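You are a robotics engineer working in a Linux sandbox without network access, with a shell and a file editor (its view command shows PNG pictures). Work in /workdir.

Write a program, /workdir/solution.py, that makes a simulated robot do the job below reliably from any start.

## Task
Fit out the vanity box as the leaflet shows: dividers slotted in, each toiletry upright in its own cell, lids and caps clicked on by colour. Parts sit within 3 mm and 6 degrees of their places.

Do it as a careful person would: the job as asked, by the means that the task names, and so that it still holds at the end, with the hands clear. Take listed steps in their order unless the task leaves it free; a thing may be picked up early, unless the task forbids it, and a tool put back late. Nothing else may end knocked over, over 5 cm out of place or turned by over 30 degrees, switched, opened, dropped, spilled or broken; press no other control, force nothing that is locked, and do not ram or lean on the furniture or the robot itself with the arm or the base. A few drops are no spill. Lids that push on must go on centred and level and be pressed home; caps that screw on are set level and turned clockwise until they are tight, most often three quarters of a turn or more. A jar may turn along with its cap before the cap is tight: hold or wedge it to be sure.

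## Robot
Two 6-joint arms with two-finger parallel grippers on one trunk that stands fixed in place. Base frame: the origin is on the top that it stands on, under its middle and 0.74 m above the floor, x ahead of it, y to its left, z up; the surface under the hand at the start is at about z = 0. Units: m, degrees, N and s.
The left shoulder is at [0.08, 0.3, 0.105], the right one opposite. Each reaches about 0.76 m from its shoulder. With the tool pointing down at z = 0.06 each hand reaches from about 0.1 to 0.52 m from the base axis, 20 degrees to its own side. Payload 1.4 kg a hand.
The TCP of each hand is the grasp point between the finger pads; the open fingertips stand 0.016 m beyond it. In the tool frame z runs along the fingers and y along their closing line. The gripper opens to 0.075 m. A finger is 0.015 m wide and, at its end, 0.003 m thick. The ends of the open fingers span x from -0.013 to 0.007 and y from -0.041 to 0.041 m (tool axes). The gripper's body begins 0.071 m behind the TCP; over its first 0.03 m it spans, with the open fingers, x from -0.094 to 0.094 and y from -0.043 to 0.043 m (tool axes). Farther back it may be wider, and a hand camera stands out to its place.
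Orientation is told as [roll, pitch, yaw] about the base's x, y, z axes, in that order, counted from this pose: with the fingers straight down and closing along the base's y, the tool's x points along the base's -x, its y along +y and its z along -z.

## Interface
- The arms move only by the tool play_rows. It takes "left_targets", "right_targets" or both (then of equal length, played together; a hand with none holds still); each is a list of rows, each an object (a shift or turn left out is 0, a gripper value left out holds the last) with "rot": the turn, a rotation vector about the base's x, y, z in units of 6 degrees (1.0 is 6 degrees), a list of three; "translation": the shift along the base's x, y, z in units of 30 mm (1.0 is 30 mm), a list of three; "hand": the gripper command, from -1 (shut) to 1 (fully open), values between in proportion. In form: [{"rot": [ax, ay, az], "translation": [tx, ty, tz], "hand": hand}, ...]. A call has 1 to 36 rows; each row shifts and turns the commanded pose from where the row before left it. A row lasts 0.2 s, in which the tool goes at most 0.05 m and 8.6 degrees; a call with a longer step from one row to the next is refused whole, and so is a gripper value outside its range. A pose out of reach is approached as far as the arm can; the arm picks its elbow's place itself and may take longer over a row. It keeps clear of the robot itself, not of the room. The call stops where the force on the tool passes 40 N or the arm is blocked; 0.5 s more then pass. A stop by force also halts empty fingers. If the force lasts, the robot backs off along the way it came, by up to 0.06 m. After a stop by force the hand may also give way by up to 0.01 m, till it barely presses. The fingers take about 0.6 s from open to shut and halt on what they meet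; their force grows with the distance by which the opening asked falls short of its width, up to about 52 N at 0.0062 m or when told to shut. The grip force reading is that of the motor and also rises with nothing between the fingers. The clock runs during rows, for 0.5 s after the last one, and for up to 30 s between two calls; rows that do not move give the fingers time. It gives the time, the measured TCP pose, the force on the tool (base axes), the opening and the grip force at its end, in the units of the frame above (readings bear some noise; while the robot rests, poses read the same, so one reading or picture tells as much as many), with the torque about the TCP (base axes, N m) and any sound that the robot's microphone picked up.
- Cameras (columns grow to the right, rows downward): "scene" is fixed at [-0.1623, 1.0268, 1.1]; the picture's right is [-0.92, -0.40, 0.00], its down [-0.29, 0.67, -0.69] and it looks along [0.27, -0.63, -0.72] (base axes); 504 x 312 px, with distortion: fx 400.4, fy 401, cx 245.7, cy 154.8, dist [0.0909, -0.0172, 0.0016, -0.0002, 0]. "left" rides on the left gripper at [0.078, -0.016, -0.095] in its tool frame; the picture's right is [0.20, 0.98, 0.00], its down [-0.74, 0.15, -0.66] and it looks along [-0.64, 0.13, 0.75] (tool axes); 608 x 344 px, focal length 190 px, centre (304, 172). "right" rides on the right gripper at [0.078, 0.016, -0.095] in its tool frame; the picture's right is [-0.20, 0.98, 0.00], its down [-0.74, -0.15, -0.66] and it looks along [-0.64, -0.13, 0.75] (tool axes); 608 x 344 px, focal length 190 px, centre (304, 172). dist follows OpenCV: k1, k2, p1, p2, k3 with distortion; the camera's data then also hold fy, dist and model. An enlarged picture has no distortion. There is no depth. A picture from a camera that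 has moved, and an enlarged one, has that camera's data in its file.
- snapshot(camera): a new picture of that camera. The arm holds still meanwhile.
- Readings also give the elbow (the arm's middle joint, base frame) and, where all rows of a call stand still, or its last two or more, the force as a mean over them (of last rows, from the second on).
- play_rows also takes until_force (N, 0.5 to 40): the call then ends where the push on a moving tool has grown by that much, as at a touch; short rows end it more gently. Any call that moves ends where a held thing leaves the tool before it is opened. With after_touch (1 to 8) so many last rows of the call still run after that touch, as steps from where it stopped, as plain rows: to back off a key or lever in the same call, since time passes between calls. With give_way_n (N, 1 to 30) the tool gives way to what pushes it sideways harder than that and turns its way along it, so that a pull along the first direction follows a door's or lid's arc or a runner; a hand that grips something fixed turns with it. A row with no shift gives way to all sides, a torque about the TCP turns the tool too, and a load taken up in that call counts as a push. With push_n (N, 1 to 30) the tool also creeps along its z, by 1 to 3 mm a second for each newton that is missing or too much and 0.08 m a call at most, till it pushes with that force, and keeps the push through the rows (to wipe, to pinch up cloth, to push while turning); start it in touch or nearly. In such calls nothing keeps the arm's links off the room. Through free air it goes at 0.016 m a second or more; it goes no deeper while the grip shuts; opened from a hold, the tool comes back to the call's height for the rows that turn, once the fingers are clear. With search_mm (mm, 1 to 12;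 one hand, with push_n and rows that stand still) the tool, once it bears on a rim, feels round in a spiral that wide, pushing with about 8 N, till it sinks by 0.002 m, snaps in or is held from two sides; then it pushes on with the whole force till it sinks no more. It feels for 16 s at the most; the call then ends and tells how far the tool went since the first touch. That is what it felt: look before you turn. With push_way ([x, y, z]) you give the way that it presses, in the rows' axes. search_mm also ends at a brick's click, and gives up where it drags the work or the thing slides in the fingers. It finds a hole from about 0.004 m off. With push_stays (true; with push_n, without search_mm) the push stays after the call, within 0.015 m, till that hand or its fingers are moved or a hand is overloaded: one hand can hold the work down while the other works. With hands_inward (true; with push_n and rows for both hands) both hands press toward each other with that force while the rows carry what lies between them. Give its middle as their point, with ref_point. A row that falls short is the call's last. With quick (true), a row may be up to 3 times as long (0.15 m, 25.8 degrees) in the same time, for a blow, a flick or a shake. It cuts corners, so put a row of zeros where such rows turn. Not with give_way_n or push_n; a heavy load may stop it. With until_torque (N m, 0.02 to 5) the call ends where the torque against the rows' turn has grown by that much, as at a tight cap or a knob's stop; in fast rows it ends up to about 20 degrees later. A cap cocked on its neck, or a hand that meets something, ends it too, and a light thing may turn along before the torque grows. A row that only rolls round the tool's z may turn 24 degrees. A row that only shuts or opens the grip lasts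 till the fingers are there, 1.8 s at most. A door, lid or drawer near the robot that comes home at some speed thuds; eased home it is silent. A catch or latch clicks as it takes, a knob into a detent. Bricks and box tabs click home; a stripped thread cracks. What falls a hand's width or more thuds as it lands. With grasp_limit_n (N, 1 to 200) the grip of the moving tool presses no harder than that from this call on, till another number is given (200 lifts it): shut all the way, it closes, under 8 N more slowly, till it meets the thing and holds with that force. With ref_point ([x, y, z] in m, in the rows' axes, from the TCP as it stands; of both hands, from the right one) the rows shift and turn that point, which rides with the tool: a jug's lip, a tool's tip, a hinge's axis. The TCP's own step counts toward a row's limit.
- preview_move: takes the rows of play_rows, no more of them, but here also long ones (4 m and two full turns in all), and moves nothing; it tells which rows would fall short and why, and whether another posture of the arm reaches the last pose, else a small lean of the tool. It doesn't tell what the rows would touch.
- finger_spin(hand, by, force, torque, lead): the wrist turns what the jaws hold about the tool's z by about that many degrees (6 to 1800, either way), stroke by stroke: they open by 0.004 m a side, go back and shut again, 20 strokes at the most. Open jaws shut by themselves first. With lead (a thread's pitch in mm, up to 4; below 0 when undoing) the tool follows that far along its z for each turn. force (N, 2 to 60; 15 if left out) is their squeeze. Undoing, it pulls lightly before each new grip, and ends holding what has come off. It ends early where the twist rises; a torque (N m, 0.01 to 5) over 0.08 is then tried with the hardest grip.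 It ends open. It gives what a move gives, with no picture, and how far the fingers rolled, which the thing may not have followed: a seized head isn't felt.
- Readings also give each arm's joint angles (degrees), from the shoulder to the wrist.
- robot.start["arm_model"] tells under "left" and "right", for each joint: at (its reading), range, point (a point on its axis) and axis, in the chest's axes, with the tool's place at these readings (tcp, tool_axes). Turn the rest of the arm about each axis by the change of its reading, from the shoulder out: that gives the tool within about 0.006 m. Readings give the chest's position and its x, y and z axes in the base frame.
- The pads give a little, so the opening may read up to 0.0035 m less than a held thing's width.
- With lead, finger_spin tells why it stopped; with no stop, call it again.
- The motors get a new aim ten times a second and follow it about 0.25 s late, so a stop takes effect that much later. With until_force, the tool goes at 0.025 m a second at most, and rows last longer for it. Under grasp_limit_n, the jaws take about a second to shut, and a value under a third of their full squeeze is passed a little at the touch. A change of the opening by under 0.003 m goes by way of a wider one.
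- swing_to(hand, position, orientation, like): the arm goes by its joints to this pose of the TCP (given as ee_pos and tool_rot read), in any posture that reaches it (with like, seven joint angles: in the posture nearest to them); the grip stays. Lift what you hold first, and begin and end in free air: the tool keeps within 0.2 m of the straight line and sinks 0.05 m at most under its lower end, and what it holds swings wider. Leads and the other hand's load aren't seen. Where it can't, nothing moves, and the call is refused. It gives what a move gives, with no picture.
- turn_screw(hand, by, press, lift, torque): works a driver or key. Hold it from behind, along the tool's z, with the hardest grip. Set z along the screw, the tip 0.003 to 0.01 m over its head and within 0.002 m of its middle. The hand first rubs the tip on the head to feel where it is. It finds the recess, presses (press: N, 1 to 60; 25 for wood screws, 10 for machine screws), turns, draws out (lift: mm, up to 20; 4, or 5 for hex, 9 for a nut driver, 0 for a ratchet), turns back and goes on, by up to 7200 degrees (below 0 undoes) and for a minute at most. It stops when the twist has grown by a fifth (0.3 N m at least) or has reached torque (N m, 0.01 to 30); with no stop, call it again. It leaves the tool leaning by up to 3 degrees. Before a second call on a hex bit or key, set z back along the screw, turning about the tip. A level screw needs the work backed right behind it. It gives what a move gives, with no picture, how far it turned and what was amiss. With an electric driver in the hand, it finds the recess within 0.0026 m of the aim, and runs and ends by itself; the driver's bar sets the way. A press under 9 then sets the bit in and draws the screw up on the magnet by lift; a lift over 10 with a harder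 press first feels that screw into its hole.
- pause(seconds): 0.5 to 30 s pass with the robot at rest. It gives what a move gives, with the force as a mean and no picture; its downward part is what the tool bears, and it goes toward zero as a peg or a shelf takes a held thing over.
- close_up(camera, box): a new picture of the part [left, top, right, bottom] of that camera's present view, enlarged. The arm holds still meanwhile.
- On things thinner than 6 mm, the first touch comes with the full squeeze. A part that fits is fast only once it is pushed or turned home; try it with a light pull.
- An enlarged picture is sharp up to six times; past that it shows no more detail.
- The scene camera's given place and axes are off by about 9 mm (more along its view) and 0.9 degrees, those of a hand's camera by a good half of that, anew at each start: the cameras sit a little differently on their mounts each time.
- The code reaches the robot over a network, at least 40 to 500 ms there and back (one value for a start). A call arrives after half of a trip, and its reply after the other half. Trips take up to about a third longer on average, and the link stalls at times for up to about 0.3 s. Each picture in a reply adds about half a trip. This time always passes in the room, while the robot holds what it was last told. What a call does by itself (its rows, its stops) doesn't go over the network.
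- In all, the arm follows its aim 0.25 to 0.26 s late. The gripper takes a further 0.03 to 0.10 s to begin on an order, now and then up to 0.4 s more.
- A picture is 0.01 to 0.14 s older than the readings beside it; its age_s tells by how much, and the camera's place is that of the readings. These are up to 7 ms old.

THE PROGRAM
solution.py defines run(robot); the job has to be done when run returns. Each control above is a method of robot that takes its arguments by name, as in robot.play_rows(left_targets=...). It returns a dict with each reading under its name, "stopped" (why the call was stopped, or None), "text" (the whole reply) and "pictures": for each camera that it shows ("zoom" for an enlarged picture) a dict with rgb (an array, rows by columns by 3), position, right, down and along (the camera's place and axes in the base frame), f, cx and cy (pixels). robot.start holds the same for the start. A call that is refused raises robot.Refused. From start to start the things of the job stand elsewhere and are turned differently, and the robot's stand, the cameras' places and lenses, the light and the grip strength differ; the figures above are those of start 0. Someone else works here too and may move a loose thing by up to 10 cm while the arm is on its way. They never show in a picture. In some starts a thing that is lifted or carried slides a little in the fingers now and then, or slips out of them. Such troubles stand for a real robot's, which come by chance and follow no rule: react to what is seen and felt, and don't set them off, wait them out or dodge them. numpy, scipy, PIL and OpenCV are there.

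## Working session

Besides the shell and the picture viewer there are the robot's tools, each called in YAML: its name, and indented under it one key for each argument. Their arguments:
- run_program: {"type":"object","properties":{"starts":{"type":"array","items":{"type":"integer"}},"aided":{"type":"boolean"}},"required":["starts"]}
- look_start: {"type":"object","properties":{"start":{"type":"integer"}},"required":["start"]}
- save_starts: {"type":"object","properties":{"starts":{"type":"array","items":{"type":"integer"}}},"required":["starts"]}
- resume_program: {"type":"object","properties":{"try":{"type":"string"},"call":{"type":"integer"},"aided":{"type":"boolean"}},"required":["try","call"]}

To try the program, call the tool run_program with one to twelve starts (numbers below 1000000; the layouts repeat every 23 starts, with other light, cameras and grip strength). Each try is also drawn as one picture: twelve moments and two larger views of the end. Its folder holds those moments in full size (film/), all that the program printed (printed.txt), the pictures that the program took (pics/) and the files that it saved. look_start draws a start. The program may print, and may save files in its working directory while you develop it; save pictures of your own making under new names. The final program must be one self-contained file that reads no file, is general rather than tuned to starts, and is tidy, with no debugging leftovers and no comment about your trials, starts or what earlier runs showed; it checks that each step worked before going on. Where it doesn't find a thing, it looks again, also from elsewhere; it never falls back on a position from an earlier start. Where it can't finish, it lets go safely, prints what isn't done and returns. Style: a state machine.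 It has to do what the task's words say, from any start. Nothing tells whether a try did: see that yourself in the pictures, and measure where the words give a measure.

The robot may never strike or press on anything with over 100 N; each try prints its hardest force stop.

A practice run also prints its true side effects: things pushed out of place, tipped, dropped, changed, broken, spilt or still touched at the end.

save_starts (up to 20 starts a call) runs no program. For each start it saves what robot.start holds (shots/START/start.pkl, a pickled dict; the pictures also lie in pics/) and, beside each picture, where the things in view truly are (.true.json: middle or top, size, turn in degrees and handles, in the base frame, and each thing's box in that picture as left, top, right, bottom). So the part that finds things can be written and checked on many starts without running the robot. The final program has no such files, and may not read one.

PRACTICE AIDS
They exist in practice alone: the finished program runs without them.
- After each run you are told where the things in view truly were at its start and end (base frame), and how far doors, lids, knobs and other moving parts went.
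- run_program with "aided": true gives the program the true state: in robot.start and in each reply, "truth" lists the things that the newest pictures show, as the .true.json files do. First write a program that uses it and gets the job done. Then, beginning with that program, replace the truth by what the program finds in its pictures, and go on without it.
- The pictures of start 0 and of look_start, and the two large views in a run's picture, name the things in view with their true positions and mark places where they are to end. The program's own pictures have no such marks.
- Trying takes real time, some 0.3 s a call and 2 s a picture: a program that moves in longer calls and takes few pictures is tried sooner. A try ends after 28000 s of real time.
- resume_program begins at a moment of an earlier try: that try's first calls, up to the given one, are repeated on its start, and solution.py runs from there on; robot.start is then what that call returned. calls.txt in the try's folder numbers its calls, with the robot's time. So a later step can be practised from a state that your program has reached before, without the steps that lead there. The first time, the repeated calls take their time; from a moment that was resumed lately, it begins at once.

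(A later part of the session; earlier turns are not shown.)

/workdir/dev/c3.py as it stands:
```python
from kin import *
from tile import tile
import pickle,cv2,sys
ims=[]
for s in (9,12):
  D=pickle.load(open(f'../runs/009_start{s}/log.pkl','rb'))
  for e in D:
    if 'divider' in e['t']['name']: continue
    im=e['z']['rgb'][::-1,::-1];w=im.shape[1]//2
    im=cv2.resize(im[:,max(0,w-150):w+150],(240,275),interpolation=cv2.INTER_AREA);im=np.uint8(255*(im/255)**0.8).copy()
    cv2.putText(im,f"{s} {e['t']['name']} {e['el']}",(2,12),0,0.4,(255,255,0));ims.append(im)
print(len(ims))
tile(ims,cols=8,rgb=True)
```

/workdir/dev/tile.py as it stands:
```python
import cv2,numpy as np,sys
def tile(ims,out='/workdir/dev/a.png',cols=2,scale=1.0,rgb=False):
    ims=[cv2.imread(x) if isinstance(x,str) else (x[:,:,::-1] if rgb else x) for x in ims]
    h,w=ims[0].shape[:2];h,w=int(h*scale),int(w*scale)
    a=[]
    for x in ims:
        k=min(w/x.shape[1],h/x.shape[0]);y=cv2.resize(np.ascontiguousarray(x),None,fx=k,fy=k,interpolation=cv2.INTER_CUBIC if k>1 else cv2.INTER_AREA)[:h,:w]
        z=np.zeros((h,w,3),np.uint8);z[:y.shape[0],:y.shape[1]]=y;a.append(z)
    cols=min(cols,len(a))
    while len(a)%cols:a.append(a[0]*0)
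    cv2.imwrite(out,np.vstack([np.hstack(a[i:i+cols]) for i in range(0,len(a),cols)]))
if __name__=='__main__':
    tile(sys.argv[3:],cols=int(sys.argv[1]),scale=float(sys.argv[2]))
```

run_program:
  starts: [9,12]
  aided: true

```text
start 9: the program ran to its end; ended at 78 s after 70 calls; force stops 0; side effects: none; picture: runs/009_start9/film.png
truly, at the start (base frame, m): vanity box middle [0.287, 0.043, 0.023], turned -92.0 degrees; long divider middle [0.187, 0.346, 0.025], turned -97.0 degrees; short divider middle [0.286, 0.334, 0.025], turned -97.0 degrees; long divider middle [0.237, 0.34, 0.025], turned -97.0 degrees; short divider middle [0.336, 0.329, 0.025], turned -97.0 degrees; rose water bottle middle [0.501, 0.516, 0.021], turned 170.0 degrees; hair oil bottle middle [0.377, 0.334, 0.055], turned 173.0 degrees; talc tin middle [0.373, 0.215, 0.059], turned 120.0 degrees; cotton bud tub middle [0.459, 0.084, 0.04], turned 88.0 degrees; sandal soap carton middle [0.418, -0.143, 0.041], turned -165.0 degrees; henna carton middle [0.577, -0.289, 0.022], turned -94.0 degrees; cold cream pot middle [0.452, -0.354, 0.036], turned -14.0 degrees; balm pot middle [0.482, -0.429, 0.028], turned -75.0 degrees; face clay pot middle [0.33, -0.432, 0.028], turned -40.0 degrees; rose water cap middle [0.289, -0.336, 0.018], turned -166.0 degrees; cold cream lid middle [0.249, -0.192, 0.015], turned -31.0 degrees
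truly, at the end (base frame, m): vanity box middle [0.287, 0.043, 0.023], turned -92.0 degrees; long divider middle [0.187, 0.346, 0.025], turned -97.0 degrees; short divider middle [0.286, 0.334, 0.025], turned -97.0 degrees; long divider middle [0.237, 0.34, 0.025], turned -97.0 degrees; short divider middle [0.336, 0.329, 0.025], turned -97.0 degrees; rose water bottle middle [0.501, 0.516, 0.021], turned 170.0 degrees; hair oil bottle middle [0.377, 0.334, 0.055], turned 173.0 degrees; talc tin middle [0.373, 0.215, 0.059], turned 120.0 degrees; cotton bud tub middle [0.459, 0.084, 0.04], turned 88.0 degrees; sandal soap carton middle [0.418, -0.143, 0.041], turned -165.0 degrees; henna carton middle [0.577, -0.289, 0.022], turned -94.0 degrees; cold cream pot middle [0.452, -0.354, 0.036], turned -14.0 degrees; balm pot middle [0.482, -0.429, 0.028], turned -75.0 degrees; face clay pot middle [0.33, -0.432, 0.028], turned -40.0 degrees; rose water cap middle [0.289, -0.336, 0.018], turned -166.0 degrees; hair oil cap middle [0.298, -0.265, 0.018], turned -90.0 degrees
none long divider 27
none long divider 65
none short divider 27
none rose water bottle 65
none cotton bud tub 65
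none henna carton 65
none cold cream pot 65
none balm pot 65
none rose water cap 27
none cold cream lid 27

start 12: the program ran to its end; ended at 91 s after 78 calls; force stops 0; side effects: none; picture: runs/009_start12/film.png
truly, at the start (base frame, m): vanity box middle [0.362, 0.118, 0.023], turned -162.0 degrees; long divider middle [0.195, 0.436, 0.025], turned -87.0 degrees; short divider middle [0.295, 0.441, 0.025], turned -87.0 degrees; long divider middle [0.245, 0.438, 0.025], turned -87.0 degrees; short divider middle [0.345, 0.443, 0.025], turned -87.0 degrees; rose water bottle middle [0.382, 0.571, 0.05], turned 103.0 degrees; hair oil bottle middle [0.467, 0.506, 0.055], turned -62.0 degrees; talc tin middle [0.254, 0.25, 0.022], turned -12.0 degrees; cotton bud tub middle [0.166, 0.046, 0.04], turned 163.0 degrees; sandal soap carton middle [0.491, -0.181, 0.041], turned 171.0 degrees; henna carton middle [0.533, -0.303, 0.042], turned -51.0 degrees; cold cream pot middle [0.309, -0.057, 0.036], turned -25.0 degrees; balm pot middle [0.543, -0.394, 0.028], turned 51.0 degrees; face clay pot middle [0.425, -0.256, 0.036], turned -70.0 degrees; rose water cap middle [0.326, -0.356, 0.01], turned 76.0 degrees; hair oil cap middle [0.279, -0.155, 0.018], turned -27.0 degrees
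truly, at the end (base frame, m): vanity box middle [0.362, 0.118, 0.023], turned -162.0 degrees; long divider middle [0.195, 0.436, 0.025], turned -87.0 degrees; short divider middle [0.295, 0.441, 0.025], turned -87.0 degrees; long divider middle [0.245, 0.438, 0.025], turned -87.0 degrees; short divider middle [0.345, 0.443, 0.025], turned -87.0 degrees; rose water bottle middle [0.382, 0.571, 0.05], turned 103.0 degrees; hair oil bottle middle [0.467, 0.506, 0.055], turned -62.0 degrees; talc tin middle [0.254, 0.25, 0.022], turned -12.0 degrees; cotton bud tub middle [0.166, 0.046, 0.04], turned 163.0 degrees; sandal soap carton middle [0.491, -0.181, 0.041], turned 171.0 degrees; henna carton middle [0.533, -0.303, 0.042], turned -51.0 degrees; cold cream pot middle [0.309, -0.057, 0.036], turned -25.0 degrees; balm pot middle [0.543, -0.394, 0.028], turned 51.0 degrees; face clay pot middle [0.425, -0.256, 0.036], turned -70.0 degrees; rose water cap middle [0.326, -0.356, 0.01], turned 76.0 degrees; hair oil cap middle [0.279, -0.155, 0.018], turned -27.0 degrees
none long divider 27
none rose water bottle 65
none hair oil bottle 65
none talc tin 27
none cotton bud tub 65
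none sandal soap carton 65
none henna carton 65
none balm pot 65
STOP stopped in row 7 (right hand): the arm was blocked; the commanded pose is now the measured one []
STOP stopped in row 2 (right hand): the arm was blocked; the commanded pose is now the measured one ['right hand out of reach, approached as far as the arm can: row 2 (row 2: joint 4 at its end (1 is at the shoulder); short by 0.003 m and 6.0 degrees)']
STOP None ['right hand out of reach, approached as far as the arm can: row 2 (row 2: joint 4 at its end (1 is at the shoulder); short by 0.007 m and 6.0 degrees)']
STOP None ['right hand out of reach, approached as far as the arm can: row 1 (row 1: joint 4 at its end (1 is at the shoulder); short by 0.003 m and 4.0 degrees)']
```

```bash
cd /workdir/dev; python3 c3.py
```

```text
30
```

View /workdir/dev/a.png

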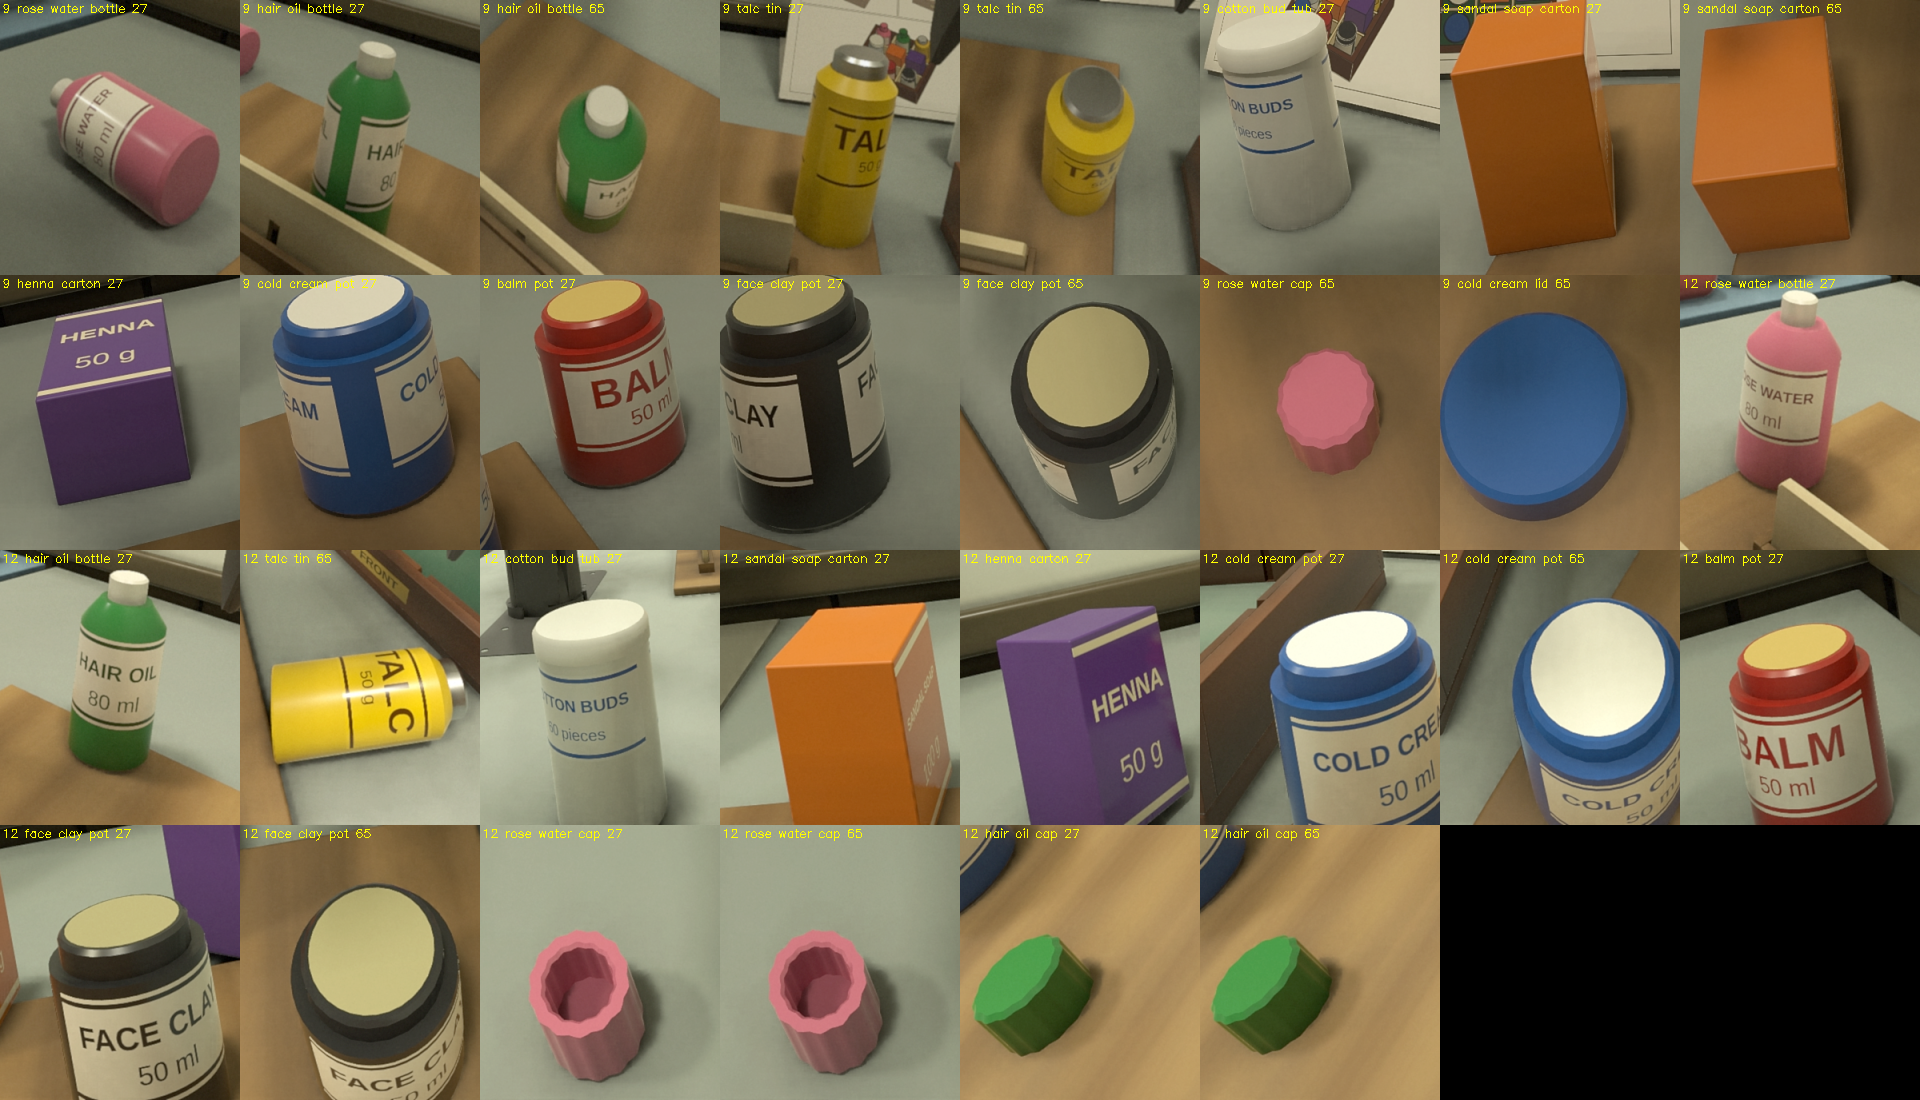

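```bash
cd /workdir/dev; python3 -c "
from tile import tile
import pickle,numpy as np
D=pickle.load(open('../runs/009_start9/log.pkl','rb'))+pickle.load(open('../runs/009_start12/log.pkl','rb'))
L=[e for e in D if 'divider' in e['t']['name']];print([(e['t']['name'],e['el']) for e in L])
tile([np.uint8(255*(L[i]['z']['rgb'][::-1,::-1]/255)**0.8) for i in (1,2,4,6)],out='b.png',rgb=True,scale=1.2)"
```

```text
[('short divider', 65), ('long divider', 65), ('short divider', 27), ('short divider', 65)]Traceback (most recent call last):
  File "<string>", line 6, in <module>
    tile([np.uint8(255*(L[i]['z']['rgb'][::-1,::-1]/255)**0.8) for i in (1,2,4,6)],out='b.png',rgb=True,scale=1.2)
                        ~^^^
IndexError: list index out of range
```

View /workdir/dev/b.png

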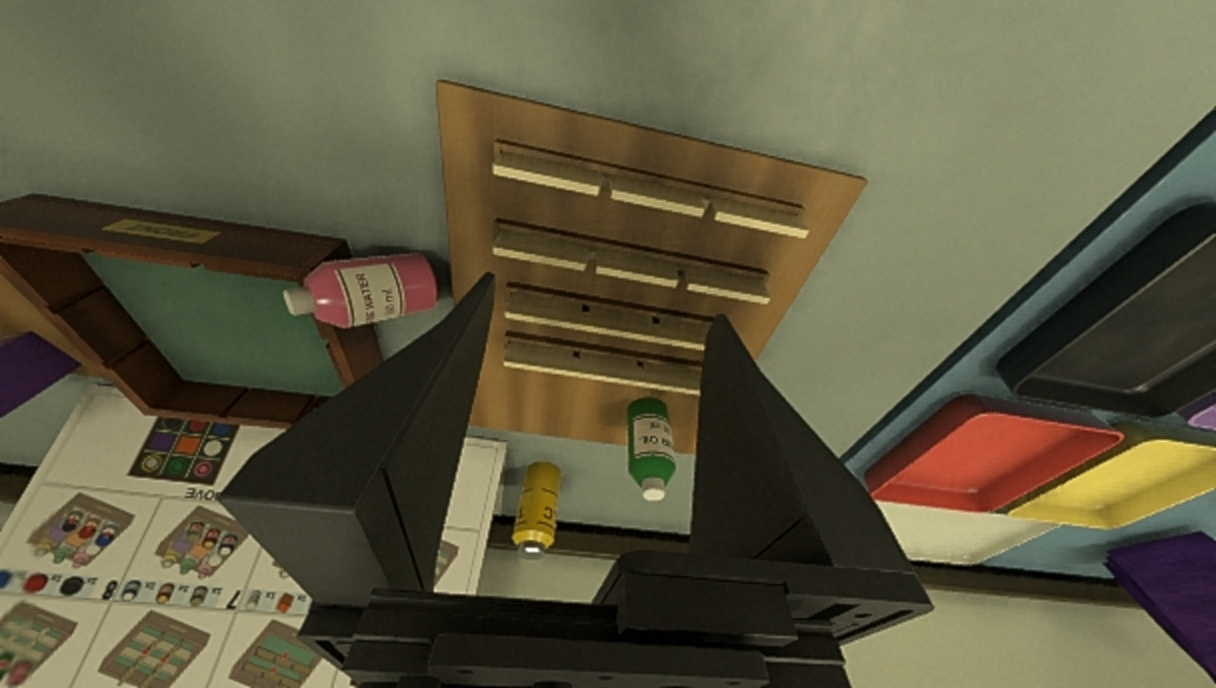

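```bash
cd /workdir
mkdir -p src; cat > src/a_geometry.py <<'E'
"""Fits out the vanity box: dividers, toiletries, caps and lids, in the leaflet's order.

Known shapes are fitted to the edges in the hand cameras' pictures, grasps and paths are planned
against those shapes, and a state machine (at the end of the file) takes each part to its place
and checks it there.
"""
import itertools

import cv2
import numpy as np
from scipy.optimize import least_squares
from scipy.spatial import ConvexHull
from scipy.spatial.transform import Rotation

MM = 0.001
DEG = np.pi / 180
EX, EY, EZ = np.eye(3)
SIDES = {"left": 1, "right": -1}


# ---------------------------------------------------------------- poses (4 x 4 matrices)

def unit(v):
    v = np.asarray(v, float)
    return v / np.maximum(np.linalg.norm(v, axis=-1, keepdims=True), 1e-12)


def norm(v):
    return np.linalg.norm(v, axis=-1)


def rot(w):
    """The rotation matrix of a rotation vector."""
    return cv2.Rodrigues(np.asarray(w, float).reshape(3))[0]


def rotvec(R):
    return Rotation.from_matrix(R[..., :3, :3]).as_rotvec()


def pose(p=(0, 0, 0), R=None):
    T = np.eye(4)
    T[:3, 3] = p
    if R is not None:
        T[:3, :3] = R
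    return T


def inv(T):
    return pose(-T[:3, :3].T @ T[:3, 3], T[:3, :3].T)


def apply(T, points):
    return np.asarray(points) @ T[:3, :3].T + T[:3, 3]


def shifted(T, shift):
    return pose(T[:3, 3] + shift, T[:3, :3])


def turned(T, w, about):
    """T turned by the rotation vector w about a point."""
    R = rot(w)
    return pose(about + R @ (T[:3, 3] - about), R @ T[:3, :3])


def nudged(T, twist):
    """T shifted by twist[:3] and turned about its own origin by twist[3:]."""
    return pose(T[:3, 3] + twist[:3], rot(twist[3:]) @ T[:3, :3])


def twist_to(A, B):
    """The twist that nudges A to B."""
    return np.r_[B[:3, 3] - A[:3, 3], rotvec(B[:3, :3] @ A[:3, :3].T)]


def turn_between(a, b):
    """The shortest rotation vector from direction a to direction b."""
    axis = np.cross(a, b)
    if norm(axis) < 1e-9:
        axis = np.cross(a, [0.3, 0.8, 0.5])
    return unit(axis) * angle_between(a, b)


def angle_between(a, b):
    return np.arccos(np.clip(np.sum(unit(a) * unit(b), axis=-1), -1, 1))


def heading(v):
    return np.arctan2(v[1], v[0])


def flat_pose(x, y, yaw=0.0, z=0.0):
    return pose((x, y, z), rot(yaw * EZ))


def wrap(angle, period=2 * np.pi):
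    return (angle + period / 2) % period - period / 2


E
cat > src/c_solids.py <<'E'
# ---------------------------------------------------------------- solids

class Blocks:
    """Convex solids, each given by its corners and its paint."""

    def __init__(self, solids):
        planes, edges = [], []
        for corners, _ in solids:
            hull = ConvexHull(corners)
            planes.append(np.unique(hull.equations.round(7), axis=0))
            for i, face in enumerate(hull.simplices):
                for k, j in enumerate(hull.neighbors[i]):
                    if j > i and hull.equations[i, :3] @ hull.equations[j, :3] < 0.98:
                        edges.append(hull.points[np.delete(face, k)])
        most = max(map(len, planes))
        self.planes = np.array([np.resize(p, (most, 4)) for p in planes])
        self.paints = np.array([PAINT[paint] for _, paint in solids])
        self.edges = np.array(edges)
        self.corners = np.vstack([corners for corners, _ in solids])

    def cast(self, eye, rays):
        """Depth, normal and paint where each ray first meets a solid."""
        count, most, _ = self.planes.shape
        normals = self.planes[..., :3]
        height = normals @ eye + self.planes[..., 3]
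        slope = (rays @ normals.reshape(-1, 3).T).reshape(-1, count, most)
        t = -height / np.where(np.abs(slope) < 1e-12, 1e-12, slope)
        inward = np.where(slope <= -1e-12, t, -np.inf)
        enter, leave = inward.max(2), np.where(slope > -1e-12, t, np.inf).min(2)
        enter = np.where((enter < leave) & (enter > 0), enter, np.inf)
        each, first = np.arange(len(rays)), enter.argmin(1)
        return enter[each, first], normals[first, inward[each, first].argmax(1)], self.paints[first]

    def lines(self, eye):
        return self.edges

    def distance(self, points):
        """How far the points lie outside, at least; below zero inside."""
        count, most, _ = self.planes.shape
        flat = self.planes.reshape(-1, 4)
        return (points @ flat[:, :3].T + flat[:, 3]).reshape(-1, count, most).max(2).min(1)


class Lathe:
    """A solid of revolution about z: a profile of (radius, height in mm, paint of the band from there on)."""

    def __init__(self, profile):
        self.nodes = np.array([node[:2] for node in profile], float) * MM
        self.paints = np.array([PAINT[node[2]] for node in profile[:-1]])
        (self.r0, self.z0), (self.dr, self.dz) = self.nodes[:-1].T, np.diff(self.nodes, axis=0).T
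        a = np.linspace(0, 2 * np.pi, 49)
        rings = np.array([np.c_[r * np.cos(a), r * np.sin(a), z + 0 * a] for r, z in self.nodes if r > 0])
        self.rings = np.stack([rings[:, :-1], rings[:, 1:]], 2).reshape(-1, 2, 3)
        self.corners = rings[:, :-1:3].reshape(-1, 3)
        self.outline = np.unique(ConvexHull(np.vstack([self.nodes, self.nodes * [-1, 1]])).equations, axis=0)

    def cast(self, eye, rays):
        flat = np.abs(self.dz) < 1e-9
        k = self.dr / np.where(flat, 1, self.dz)
        radius = self.r0 + k * (eye[2] - self.z0)
        dz = np.where(np.abs(rays[:, 2:]) < 1e-9, 1e-9, rays[:, 2:])
        a = (rays[:, :2] ** 2).sum(1, keepdims=True) - (k * dz) ** 2
        a = np.where(np.abs(a) < 1e-12, 1e-12, a)
        b = rays[:, :2] @ eye[:2, None] - radius * k * dz
        root = b * b - a * (eye[:2] @ eye[:2] - radius ** 2)
        wide = np.sqrt(np.maximum(root, 0))
        t = np.where(flat, (self.z0 - eye[2]) / dz, (-b - np.sign(self.dz) * wide) / a)
        x, y = eye[0] + t * rays[:, :1], eye[1] + t * rays[:, 1:2]
        along = np.where(flat, (np.hypot(x, y) - self.r0) / np.where(flat, self.dr, 1),
                         (eye[2] + t * dz - self.z0) / np.where(flat, 1, self.dz))
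        t = np.where((flat | (root > 0)) & (along >= 0) & (along <= 1) & (t > 0), t, np.inf)
        each, first = np.arange(len(rays)), t.argmin(1)
        out = unit(np.c_[x[each, first], y[each, first]])
        return t[each, first], unit(np.c_[out * self.dz[first, None], -self.dr[first]]), self.paints[first]

    def lines(self, eye):
        """The rings, and the lines along which the sight from the eye grazes the bands."""
        band = self.dz > 0.4 * MM
        r0, z0, dr, dz = self.r0[band], self.z0[band], self.dr[band], self.dz[band]
        cos = (r0 + dr / dz * (eye[2] - z0)) / max(np.hypot(*eye[:2]), 1e-9)
        lines = [self.rings]
        for sign in (-1, 1):
            a = heading(eye) + sign * np.arccos(np.clip(cos, -1, 1))
            ends = [np.c_[r * np.cos(a), r * np.sin(a), z] for r, z in ((r0, z0), (r0 + dr, z0 + dz))]
            lines.append(np.stack(ends, 1)[np.abs(cos) < 1])
        return np.vstack(lines)

    def distance(self, points):
        flat = np.c_[np.hypot(points[:, 0], points[:, 1]), points[:, 2]]
        return (flat @ self.outline[:, :2].T + self.outline[:, 2]).max(1)


def cuboid(x, y, z, paint):
    """A solid for Blocks from its ranges in mm."""
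    return np.array(list(itertools.product(x, y, z)), float) * MM, paint


class Thing:
    """A shape at a pose."""

    def __init__(self, name, shape, T=None):
        self.name, self.shape, self.T = name, shape, T
        low, high = shape.corners.min(0), shape.corners.max(0)
        self.middle, self.size = (low + high) / 2, high - low
        self.reach = norm(shape.corners - self.middle).max()

    def at(self, T):
        return Thing(self.name, self.shape, T)

    @property
    def centre(self):
        return apply(self.T, self.middle)

    @property
    def corners(self):
        return apply(self.T, self.shape.corners)

    def distance(self, points):
        return self.shape.distance((points - self.T[:3, 3]) @ self.T[:3, :3])


def cast(things, eye, rays):
    """For unit rays: the index of the thing first met (-1 for none), the depth, the normal and the paint."""
    which, depth = np.full(len(rays), -1), np.full(len(rays), np.inf)
    normal, paint = np.zeros((len(rays), 3)), np.full(len(rays), PAINT["any"])
    for i, thing in enumerate(things):
        to = thing.centre - eye
        near = np.flatnonzero(to @ to - np.maximum(rays @ to, 0) ** 2 < thing.reach ** 2)
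        if len(near):
            R = thing.T[:3, :3]
            t, n, p = thing.shape.cast((eye - thing.T[:3, 3]) @ R, rays[near] @ R)
            won = t < depth[near]
            near = near[won]
            which[near], depth[near], normal[near], paint[near] = i, t[won], n[won] @ R.T, p[won]
    return which, depth, normal, paint


E
cd dev; python3 -c "
import pickle,numpy as np,cv2
from tile import tile
ims=[]
for s in (9,1,3,32):
  D=pickle.load(open(f'../runs/006_start{s}/log.pkl','rb'))
  for side in ('left','right'):
    A=np.array([e['pic']['rgb'] for e in D['log'] if e['side']==side]).astype(float)
    print(s,side,np.round([e['pic']['age_s'] for e in D['log'] if e['side']==side][:12],2))
    m=np.median(A,0);ims.append(np.uint8(255*(m/255)**0.7)[110:290,120:500])
tile(ims[:4],rgb=True,scale=1.8)
"
```

```text
9 left [0.02 0.04 0.05 0.05 0.05 0.02 0.02 0.02 0.03 0.03 0.05 0.04]
9 right [0.05 0.02 0.02 0.03 0.04 0.02 0.02 0.03 0.02 0.03 0.04 0.03]
1 left [0.04 0.03 0.04 0.04 0.03 0.03 0.03 0.05 0.05 0.05 0.04 0.04]
1 right [0.04 0.03 0.03 0.04 0.04 0.04 0.05 0.04 0.03 0.02 0.03 0.03]
3 left [0.04 0.04 0.04 0.02 0.04 0.02 0.02 0.04 0.05 0.04 0.04 0.03]
3 right [0.03 0.04 0.02 0.05 0.05 0.04 0.02 0.02 0.02 0.04 0.05 0.03]
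32 left [0.03 0.03 0.02 0.03 0.04 0.05 0.02 0.03 0.03 0.03 0.03 0.04]
32 right [0.03 0.03 0.03 0.04 0.04 0.04 0.05 0.05 0.02 0.02 0.03 0.03]
```

View /workdir/dev/a.png

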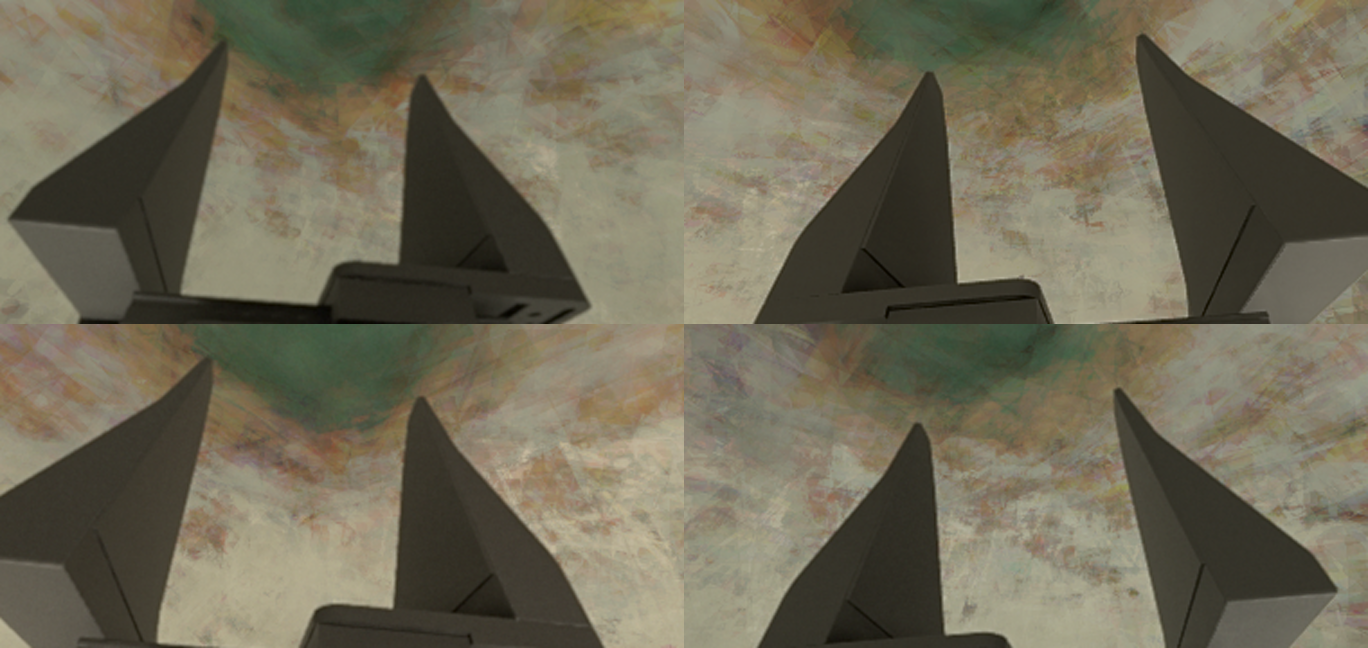

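```bash
cd /workdir; cat > src/b_paints.py <<'E'
# ---------------------------------------------------------------- colours

# Against the table's grey: hue (degrees), its spread, range of saturation, range of brightness.
PAINTS = {
    "any": None,
    "table": (0, 180, (0.0, 0.04), (0.45, 1.5)),
    "board": (25, 8, (0.3, 0.6), (0.4, 1.4)),
    "wood": (10, 15, (0.15, 0.7), (0.1, 1.0)),
    "felt": (150, 20, (0.15, 0.7), (0.12, 0.9)),
    "brass": (45, 10, (0.35, 0.9), (0.3, 1.2)),
    "ply": (40, 15, (0.1, 0.3), (0.45, 1.8)),
    "white": (0, 180, (0.0, 0.08), (0.7, 2.0)),
    "steel": (0, 180, (0.0, 0.08), (0.3, 2.0)),
    "black": (0, 180, (0.0, 0.1), (0.1, 0.55)),
    "pink": (-20, 10, (0.25, 0.6), (0.5, 1.6)),
    "green": (130, 12, (0.45, 1.0), (0.2, 1.0)),
    "yellow": (50, 6, (0.6, 1.0), (0.45, 1.5)),
    "orange": (22, 6, (0.65, 1.1), (0.4, 1.4)),
    "purple": (-90, 15, (0.3, 0.7), (0.25, 1.0)),
    "blue": (-148, 10, (0.45, 1.0), (0.3, 1.1)),
    "red": (0, 8, (0.7, 1.4), (0.25, 1.0)),
    "balm": (40, 10, (0.3, 0.6), (0.8, 1.8)),
    "clay": (48, 12, (0.12, 0.35), (0.8, 1.8)),
    "label": None,
}
PAINT = {name: i for i, name in enumerate(PAINTS)}
PAINT_NAMES = list(PAINTS)


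def tones(rgb, white):
    """Two chroma coordinates and the logarithm of brightness, against the table's colour."""
    c = rgb / white
    level = c.mean(-1) + 0.02
    return np.stack([(2 * c[..., 0] - c[..., 1] - c[..., 2]) / (3 * level),
                     (c[..., 1] - c[..., 2]) / (np.sqrt(3) * level), np.log(level)], -1)


def likeness(tone, paint):
    """How well tones suit a paint, from 0 to 1."""
    if PAINTS[paint] is None:
        return np.ones(tone.shape[:-1], np.float32)
    hue, spread, (pale, deep), (dark, bright) = PAINTS[paint]
    x, y, level = tone[..., 0], tone[..., 1], tone[..., 2]
    saturation = np.hypot(x, y)
    off_hue = np.maximum(np.abs(wrap(np.arctan2(y, x) - hue * DEG)) - spread * DEG, 0) * saturation
    off_saturation = saturation - np.clip(saturation, pale, deep)
    off_level = level - np.clip(level, np.log(dark), np.log(bright))
    noise = 0.03 + 0.012 * np.exp(-level) + 0.04 * saturation
    miss = (off_hue ** 2 + off_saturation ** 2) / noise ** 2 + (off_level / 0.2) ** 2
    return (1 / (1 + miss * miss)).astype(np.float32)


E
cat > src/e_view.py <<'E'
# ---------------------------------------------------------------- pictures and the fitting of shapes to them

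class View:
    """A picture with its camera's pose T (x right, y down, z along the sight)."""

    def __init__(self, rgb, f, centre, T, white):
        self.rgb, self.f, self.centre, self.T = np.asarray(rgb, np.float32), f, np.asarray(centre, float), T
        self.white = np.asarray(white, np.float32)
        self.size = np.array(self.rgb.shape[1::-1])
        self.soft = cv2.GaussianBlur(self.rgb, (0, 0), 0.7)
        self.tone = tones(self.soft, self.white)
        self.maps, self.half = {}, None

    @property
    def eye(self):
        return self.T[:3, 3]

    def local(self, points):
        return (points - self.eye) @ self.T[:3, :3]

    def project(self, points):
        X = self.local(points)
        return np.where(X[..., 2:] > 5 * MM, self.f * X[..., :2] / np.maximum(X[..., 2:], MM) + self.centre, -1e4)

    def inside(self, uv, border=0):
        return ((uv >= border) & (uv <= self.size - 1 - border)).all(-1)

    def rays(self, uv):
        xy = (np.asarray(uv, float) - self.centre) / self.f
        return unit(np.concatenate([xy, np.ones_like(xy[..., :1])], -1)) @ self.T[:3, :3].T

    def on_level(self, uv, z):
        """Where the sight through pixels meets the height z."""
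        rays = self.rays(uv)
        return self.eye + rays * (z - self.eye[2]) / np.minimum(rays[..., 2:], -0.02)

    def map(self, paint):
        if paint not in self.maps:
            self.maps[paint] = likeness(self.tone, paint)
        return self.maps[paint]

    def coarser(self, halvings):
        """The same view with fewer pixels."""
        if not halvings:
            return self
        if self.half is None:
            w, h = self.size // 2
            rgb = cv2.resize(self.rgb[:2 * h, :2 * w], (w, h), interpolation=cv2.INTER_AREA)
            self.half = View(rgb, self.f / 2, (self.centre - 0.5) / 2, self.T, self.white)
        self.half.T = self.T
        return self.half.coarser(halvings - 1)


def sample(image, uv):
    uv = np.asarray(uv, np.float32)
    grid = uv.reshape(len(uv), -1, 2)
    out = cv2.remap(image, grid, None, cv2.INTER_LINEAR, borderMode=cv2.BORDER_REPLICATE)
    return out.reshape(uv.shape[:-1] + image.shape[2:])


def expected_edges(view, thing, world, most=260):
    """Points on the thing's visible edges: place, pixel, direction across the edge, paints on either side."""
    lines = apply(thing.T, thing.shape.lines(apply(inv(thing.T), view.eye)))
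    pieces = np.ceil(norm(lines[:, 1] - lines[:, 0]) / (8 * MM) + 1e-9).astype(int)
    line = np.repeat(np.arange(len(lines)), pieces)
    step = ((lines[:, 1] - lines[:, 0]) / pieces[:, None])[line]
    starts = lines[line, 0] + step * (np.arange(len(line)) - np.repeat(np.cumsum(pieces) - pieces, pieces))[:, None]
    a, b = view.project(starts), view.project(starts + step)
    lengths = np.where(view.inside(a, -20) & view.inside(b, -20), norm(b - a), 0)
    ends = np.cumsum(lengths)
    gap = max(2.5, ends[-1] / (4 * most))
    marks = np.arange(gap / 2, ends[-1], gap)
    k = np.searchsorted(ends, marks)
    points = starts[k] + step[k] * (1 - (ends[k] - marks) / lengths[k])[:, None]
    uv, across = view.project(points), unit(b - a)[k, ::-1] * [1, -1]
    keep = view.inside(uv, 3)
    if keep.any():
        keep[keep] = cast(world, view.eye, view.rays(uv[keep]))[1] > norm(points[keep] - view.eye) - 1.5 * MM
    points, uv, across = points[keep], uv[keep], across[keep]
    if not len(points):
        return points, uv, across, np.zeros((0, 2), int)
    beside = uv[:, None] + across[:, None] * np.array([-2.2, -0.6, 0.6, 2.2])[:, None]
    which, depth, normal, paint = (x.reshape((len(uv), 4) + x.shape[1:])
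                                   for x in cast(world, view.eye, view.rays(beside.reshape(-1, 2))))
    depth = np.minimum(depth, 9)
    own = (which[:, 1:3] == world.index(thing)).any(1)
    edge = ((paint[:, 1] != paint[:, 2]) | (np.sum(normal[:, 1] * normal[:, 2], 1) < 0.8)
            | (np.abs(depth[:, 1] - depth[:, 2]) > 0.08 * depth[:, 1]))
    clean = (paint[:, 0] == paint[:, 1]) & (paint[:, 2] == paint[:, 3])
    labels = (paint[:, 1:3] == PAINT["label"]).any(1) & (which[:, 1] == which[:, 2])
    keep = np.flatnonzero(own & edge & clean & ~labels)
    keep = keep[np.linspace(0, len(keep) - 1, min(most, len(keep))).astype(int)]
    return points[keep], uv[keep], across[keep], paint[keep][:, 1:3]


def seen_edges(view, uv, across, paints, reach):
    """Up to three edges in the picture across each expected one: their offsets in pixels and their merits."""
    t = np.arange(-reach - 3, reach + 3.1, 0.5)
    path = uv[:, None] + across[:, None] * t[:, None]
    along = (across[:, ::-1] * [1, -1])[:, None]
    colour = sum(sample(view.soft, path + k * along) for k in (-1.2, 0, 1.2)) / (3 * view.white)
    change = norm(colour[:, 2:] - colour[:, :-2])[:, 3:-3]
    level = colour.mean(2)[:, 4:-4]
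    sides = np.ones((2, 2) + change.shape)
    tone = tones(colour, np.ones(3))
    for side in (0, 1):
        for paint in np.unique(paints[:, side]):
            rows = paints[:, side] == paint
            like = likeness(tone[rows], PAINT_NAMES[paint])
            sides[side, 0, rows], sides[side, 1, rows] = like[:, :-8], like[:, 8:]
    suits = (0.06 + sides[0, 0]) * (0.06 + sides[1, 1])
    vague = np.array([PAINTS[name] is None for name in PAINT_NAMES])[paints]
    suits *= np.where(vague[:, 1:] & ~vague[:, :1], 1 - 0.75 * sides[0, 1], 1)
    suits *= np.where(vague[:, :1] & ~vague[:, 1:], 1 - 0.75 * sides[1, 0], 1)
    contrast = (change / (0.035 + 0.06 * level)) ** 2
    merit = (suits * contrast / (1 + contrast))[:, 1:-1]
    before, here, after = change[:, :-2], change[:, 1:-1], change[:, 2:]
    merit = np.where((here > before) & (here >= after) & view.inside(path[:, 5:-5], 1), merit, 0)
    offset = t[5:-5] + 0.25 * np.clip((before - after) / np.minimum(before - 2 * here + after, -1e-9), -1, 1)
    best = np.argsort(-merit, 1)[:, :3]
    return np.take_along_axis(offset, best, 1), np.take_along_axis(merit, best, 1)


def firmness(shift, turn):
    """The information matrix of a pose known to so many mm and degrees (one number, or one for each axis)."""
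    return np.diag(np.r_[np.ones(3) * shift * MM, np.ones(3) * turn * DEG] ** -2.0)


class Fit:
    """Moves a view's camera and some things until the things' edges lie on those in the picture.

    free maps the view or a thing to the firmness of its present pose; marks are things that stay put.
    """

    def __init__(self, view, world, free, marks=(), stages=((1, 7), (0, 5), (0, 2.5))):
        self.view, self.world, self.movers = view, world, list(free)
        self.things = [m for m in self.movers if m is not view] + list(marks)
        self.guess = [m.T for m in self.movers]
        self.prior = np.zeros((6 * len(free),) * 2)
        for i, firm in enumerate(free.values()):
            self.prior[6 * i:6 * i + 6, 6 * i:6 * i + 6] = firm
        self.gained, self.share, self.count = 0 * self.prior, {}, {}
        for halvings, reach in stages:
            self.step(view.coarser(halvings), reach)

    def slopes(self, view, thing, points, across):
        """How the movers' twists shift the points across their edges, in pixels."""
        X = view.local(points)
        push = view.f / X[:, 2:] * np.c_[across, -np.sum(across * X[:, :2], 1) / X[:, 2]] @ view.T[:3, :3].T
        J = np.zeros((len(points), len(self.prior)))
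        for i, mover in enumerate(self.movers):
            sign = -1 if mover is self.view else int(mover is thing)
            J[:, 6 * i:6 * i + 6] = sign * np.c_[push, np.cross(points - mover.T[:3, 3], push)]
        return J

    def step(self, view, reach):
        found = []
        for i, thing in enumerate(self.things):
            points, uv, across, paints = expected_edges(view, thing, self.world)
            self.share[thing], self.count[thing] = 0.0, len(uv)
            if len(uv):
                found.append((self.slopes(view, thing, points, across), np.full(len(uv), i))
                             + seen_edges(view, uv, across, paints, reach))
        if not found:
            return
        J, owner, offset, merit = (np.concatenate(x) for x in zip(*found))
        strayed = np.concatenate([twist_to(guess, m.T) for guess, m in zip(self.guess, self.movers)])
        move = np.zeros(len(self.prior))
        for width in np.geomspace(reach * 0.7, max(0.6, reach / 6), 9):
            weight = merit * np.exp(-0.5 * ((offset - (J @ move)[:, None]) / width) ** 2)
            weight = weight / (weight.sum(1, keepdims=True) + 0.12)
            trust = 1 / max(1.0, width) ** 2
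            self.gained = trust * J.T @ (J * weight.sum(1)[:, None])
            move = np.linalg.solve(self.gained + self.prior,
                                   trust * J.T @ (weight * offset).sum(1) - self.prior @ strayed)
        for i, mover in enumerate(self.movers):
            mover.T = nudged(mover.T, move[6 * i:6 * i + 6])
        close = np.abs(offset - (J @ move)[:, None]) < 1.1
        matched = np.minimum((merit * close).max(1) / 0.3, 1)
        for i, thing in enumerate(self.things):
            if self.count[thing]:
                self.share[thing] = matched[owner == i].mean()

    def doubt(self, mover):
        """The covariance of a mover's twist."""
        i = 6 * self.movers.index(mover)
        return np.linalg.inv(self.gained + self.prior)[i:i + 6, i:i + 6]


E
cat > src/d_shapes.py <<'E'
# ---------------------------------------------------------------- the parts (mm; origin in the middle of the foot)

def box_shape(floor=6.0, inner=(92.0, 83.0), slot=6.5, depth=4.0, pitch=(63.0, 57.0)):
    wall = (inner[0] + depth, inner[1] + depth)
    solids = [cuboid((-wall[0], wall[0]), (-wall[1], wall[1]), (0, floor), "wood"),
              cuboid((-inner[0], inner[0]), (-inner[1], inner[1]), (1, floor + 0.1), "felt")]
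    for s in (-1, 1):
        solids.append(cuboid((s * wall[0], s * 104), (-95, 95), (0, 46), "wood"))
        solids.append(cuboid((-wall[0], wall[0]), (s * wall[1], s * 95), (0, 46), "wood"))
        for axis in (0, 1):
            end, a, b = wall[1 - axis], (pitch[1 - axis] - slot) / 2, (pitch[1 - axis] + slot) / 2
            for span in ((-end, -b), (-a, a), (b, end)):
                ranges = [(s * inner[axis], s * wall[axis]), span]
                solids.append(cuboid(ranges[axis], ranges[1 - axis], (floor, 46), "wood"))
    return Blocks(solids)


def finger_shape(s):
    """One finger with its slide, in the tool frame, its pad at y = 0."""
    rows = [(16, -7, 0, 2), (-12, -29, 1, 6.5), (-35, -48, 2, 16), (-50, -72, 3, 22), (-61, -94, 3, 24)]
    solids = [(np.array([(x, s * y, z) for z, far, *ys in pair for x in (far, 7) for y in ys]) * MM, "black")
              for pair in zip(rows, rows[1:])]
    span = (-44, 7) if s > 0 else (-94, -44)
    return Blocks(solids + [cuboid(span, (s * 24, -s * 40), (-68, -59), "black")])


FINGERS = {s: finger_shape(s) for s in (-1, 1)}
PALM = Blocks([cuboid((-85, 7), (-40, 40), (-83, -66), "black"), cuboid((-72, -16), (-28, 28), (-190, -83), "black")])


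def gripper_things(T, width):
    return [Thing("finger", FINGERS[s], T @ pose(s * width / 2 * EY)) for s in (-1, 1)] + [Thing("palm", PALM, T)]


E
cat > dev/core.py <<'E'
import glob,os,sys,pickle
sys.path.insert(0,'/workdir/dev')
from tile import tile
exec(compile(''.join(open(f).read() for f in sorted(glob.glob('/workdir/src/*.py'))),'/workdir/dev/all.py','exec'))
open('/workdir/dev/all.py','w').write(''.join(open(f).read() for f in sorted(glob.glob('/workdir/src/*.py'))))
np.set_printoptions(suppress=True,linewidth=170,precision=3)
def picT(c): 
    U,_,V=np.linalg.svd(np.array([c['right'],c['down'],c['along']]).T); return pose(c['position'],U@V)
def readT(r,side): return pose(r[side+'_ee_pos'],Rotation.from_euler('xyz',r[side+'_tool_rot'],degrees=True).as_matrix()@np.diag([-1.,1,-1]))
def draw(view,things,world,scale=2,gamma=0.8):
    im=cv2.resize(np.uint8(255*(view.rgb/255)**gamma),None,fx=scale,fy=scale,interpolation=cv2.INTER_CUBIC)
    for t in things:
        P,uv,ac,pa=expected_edges(view,t,world,500)
        for u in uv: cv2.circle(im,tuple(np.int32(np.round(((u+0.5)*scale-0.5)*16))),12,(255,0,255),-1,cv2.LINE_AA,4)
    return im
E
cat > dev/c4.py <<'E'
from core import *
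import time
BOX=box_shape()
def white_of(rgb):
    x=rgb[::4,::4].reshape(-1,3).astype(float);s=x.mean(1);x=x[(s>70)&(s<200)]
    ch=x/x.mean(1,keepdims=True);m=np.array([1.0,1.06,0.92])
    for r in (0.15,0.08,0.05,0.03,0.03):
        k=norm(ch-m)<r;m=np.median(ch[k],0)
    return np.median(x[k],0)
out={}
for s in (9,1,3,32):
    D=pickle.load(open(f'../runs/006_start{s}/log.pkl','rb'))
    b=[t for t in D['start']['truth'] if t['name']=='vanity box'][0]
    box=Thing('box',BOX,flat_pose(*b['centre'][:2],b['yaw']*DEG));ims=[];res=[]
    W={sd:np.median([white_of(e['pic']['rgb']) for e in D['log'] if e['side']==sd],0) for sd in SIDES};print(s,W)
    for e in D['log']:
        c=e['pic'];T0=picT(c);t0=time.time();mount=inv(readT(e['r'],e['side']))@T0
        best=None
        for w in ([0,0,0],[8,0,0],[-8,0,0],[0,8,0],[0,-8,0]):
            v=View(c['rgb'],c['f'],(c['cx']-.5,c['cy']-.5),T0@pose(R=rot(np.array(w)*DEG)),W[e['side']])
            for st in (((2,6),(1,7),(1,4)),((0,5),(0,2.5),(0,2.5))):
                world=[box]+gripper_things(v.T@inv(mount),0.075)
                F=Fit(v,world,{v:firmness(20,4)},[box],st)
            if best is None or F.share[box]>best[0]: best=(F.share[box],v,F,world)
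            if best[0]>0.6: break
        sh,v,F,world=best
        res.append(dict(side=e['side'],r=e['r'],qc=e['qc'],T0=T0,T=v.T,share=sh,cov=F.doubt(v),white=W[e['side']],pic=c,box=box.T))
        if s==9 and len(res)%3==0:
            d=twist_to(T0,v.T);print(e['side'],round(sh,2),F.count[box],(d[:3]/MM).round(1),(d[3:]/DEG).round(1),np.sqrt(np.diag(F.doubt(v)))[:3].round(4)/MM,round(time.time()-t0,2))
        ims.append(draw(v,world[:3],world))
    out[s]=res
    if s==9: tile([ims[i][:560,200:1000] for i in (2,11,26,35)],rgb=True)
pickle.dump(out,open('boxfits.pkl','wb'))
E
cd dev; python3 c4.py
```

```text
9 {'left': array([122., 122.,  96.]), 'right': array([123.5, 124.5, 100.5])}
left 0.65 260 [ 2.2 -6.1  4.5] [1.7 1.1 2.3] [1.4 1.9 0.8] 0.06
left 0.61 255 [-2.8 -4.1  3.6] [ 1.1 -0.3  2.6] [0.5 1.  0.9] 0.07
left 0.77 260 [-0.5 -5.   8.1] [1.2 0.9 2.5] [1.2 1.  1. ] 0.07
left 0.66 260 [-4.2 -2.9  8.9] [1.8 0.8 2.1] [1.1 0.4 0.8] 0.07
left 0.69 260 [ 0.4 -7.7  7.7] [2.  1.  2.9] [0.7 1.7 1. ] 0.07
left 0.73 240 [4.8 2.5 4.8] [0.2 1.6 2. ] [0.5 1.1 0.8] 0.07
left 0.68 256 [ 5.6 -3.5 14.8] [2.4 2.7 2.6] [1.  0.9 1.2] 0.07
left 0.62 260 [-1.1  1.5  7.2] [1.4 1.5 1.9] [1.  0.4 0.6] 0.07
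right 0.59 260 [21.6 -1.3  1.1] [-2.5  3.8 -0.1] [1.1 0.7 0.8] 0.34
right 0.84 260 [19.  -5.4 -1.4] [-1.6  3.1  0.1] [1.3 0.7 0.8] 0.06
right 0.58 260 [ 18.2 -15.4  -1.5] [-2.1  3.   0.5] [0.9 1.4 0.6] 0.33
right 0.74 257 [ 10.8 -20.2  -9.5] [-2.5  2.2 -0.1] [0.4 0.6 0.8] 0.07
right 0.69 260 [14.  -2.4 -0.2] [-1.6  2.3 -0. ] [1.4 0.7 1.1] 0.07
right 0.69 260 [ 10.9 -24.4  -9.1] [-1.5  2.1  0.8] [0.5 1.3 0.6] 0.06
right 0.73 259 [14.6  3.2 -2.2] [-2.   3.9 -0.1] [1.3 0.6 0.5] 0.06
right 0.72 260 [18.  -5.2  0.3] [-1.9  3.4  0.2] [1.3 1.2 0.8] 0.06
1 {'left': array([150. , 142. , 108.5]), 'right': array([125.5, 127.5, 105. ])}
3 {'left': array([138.5, 140. , 105.5]), 'right': array([136.5, 128. ,  95.5])}
32 {'left': array([128.25, 130.  , 100.5 ]), 'right': array([164.5, 164. , 132.5])}
```

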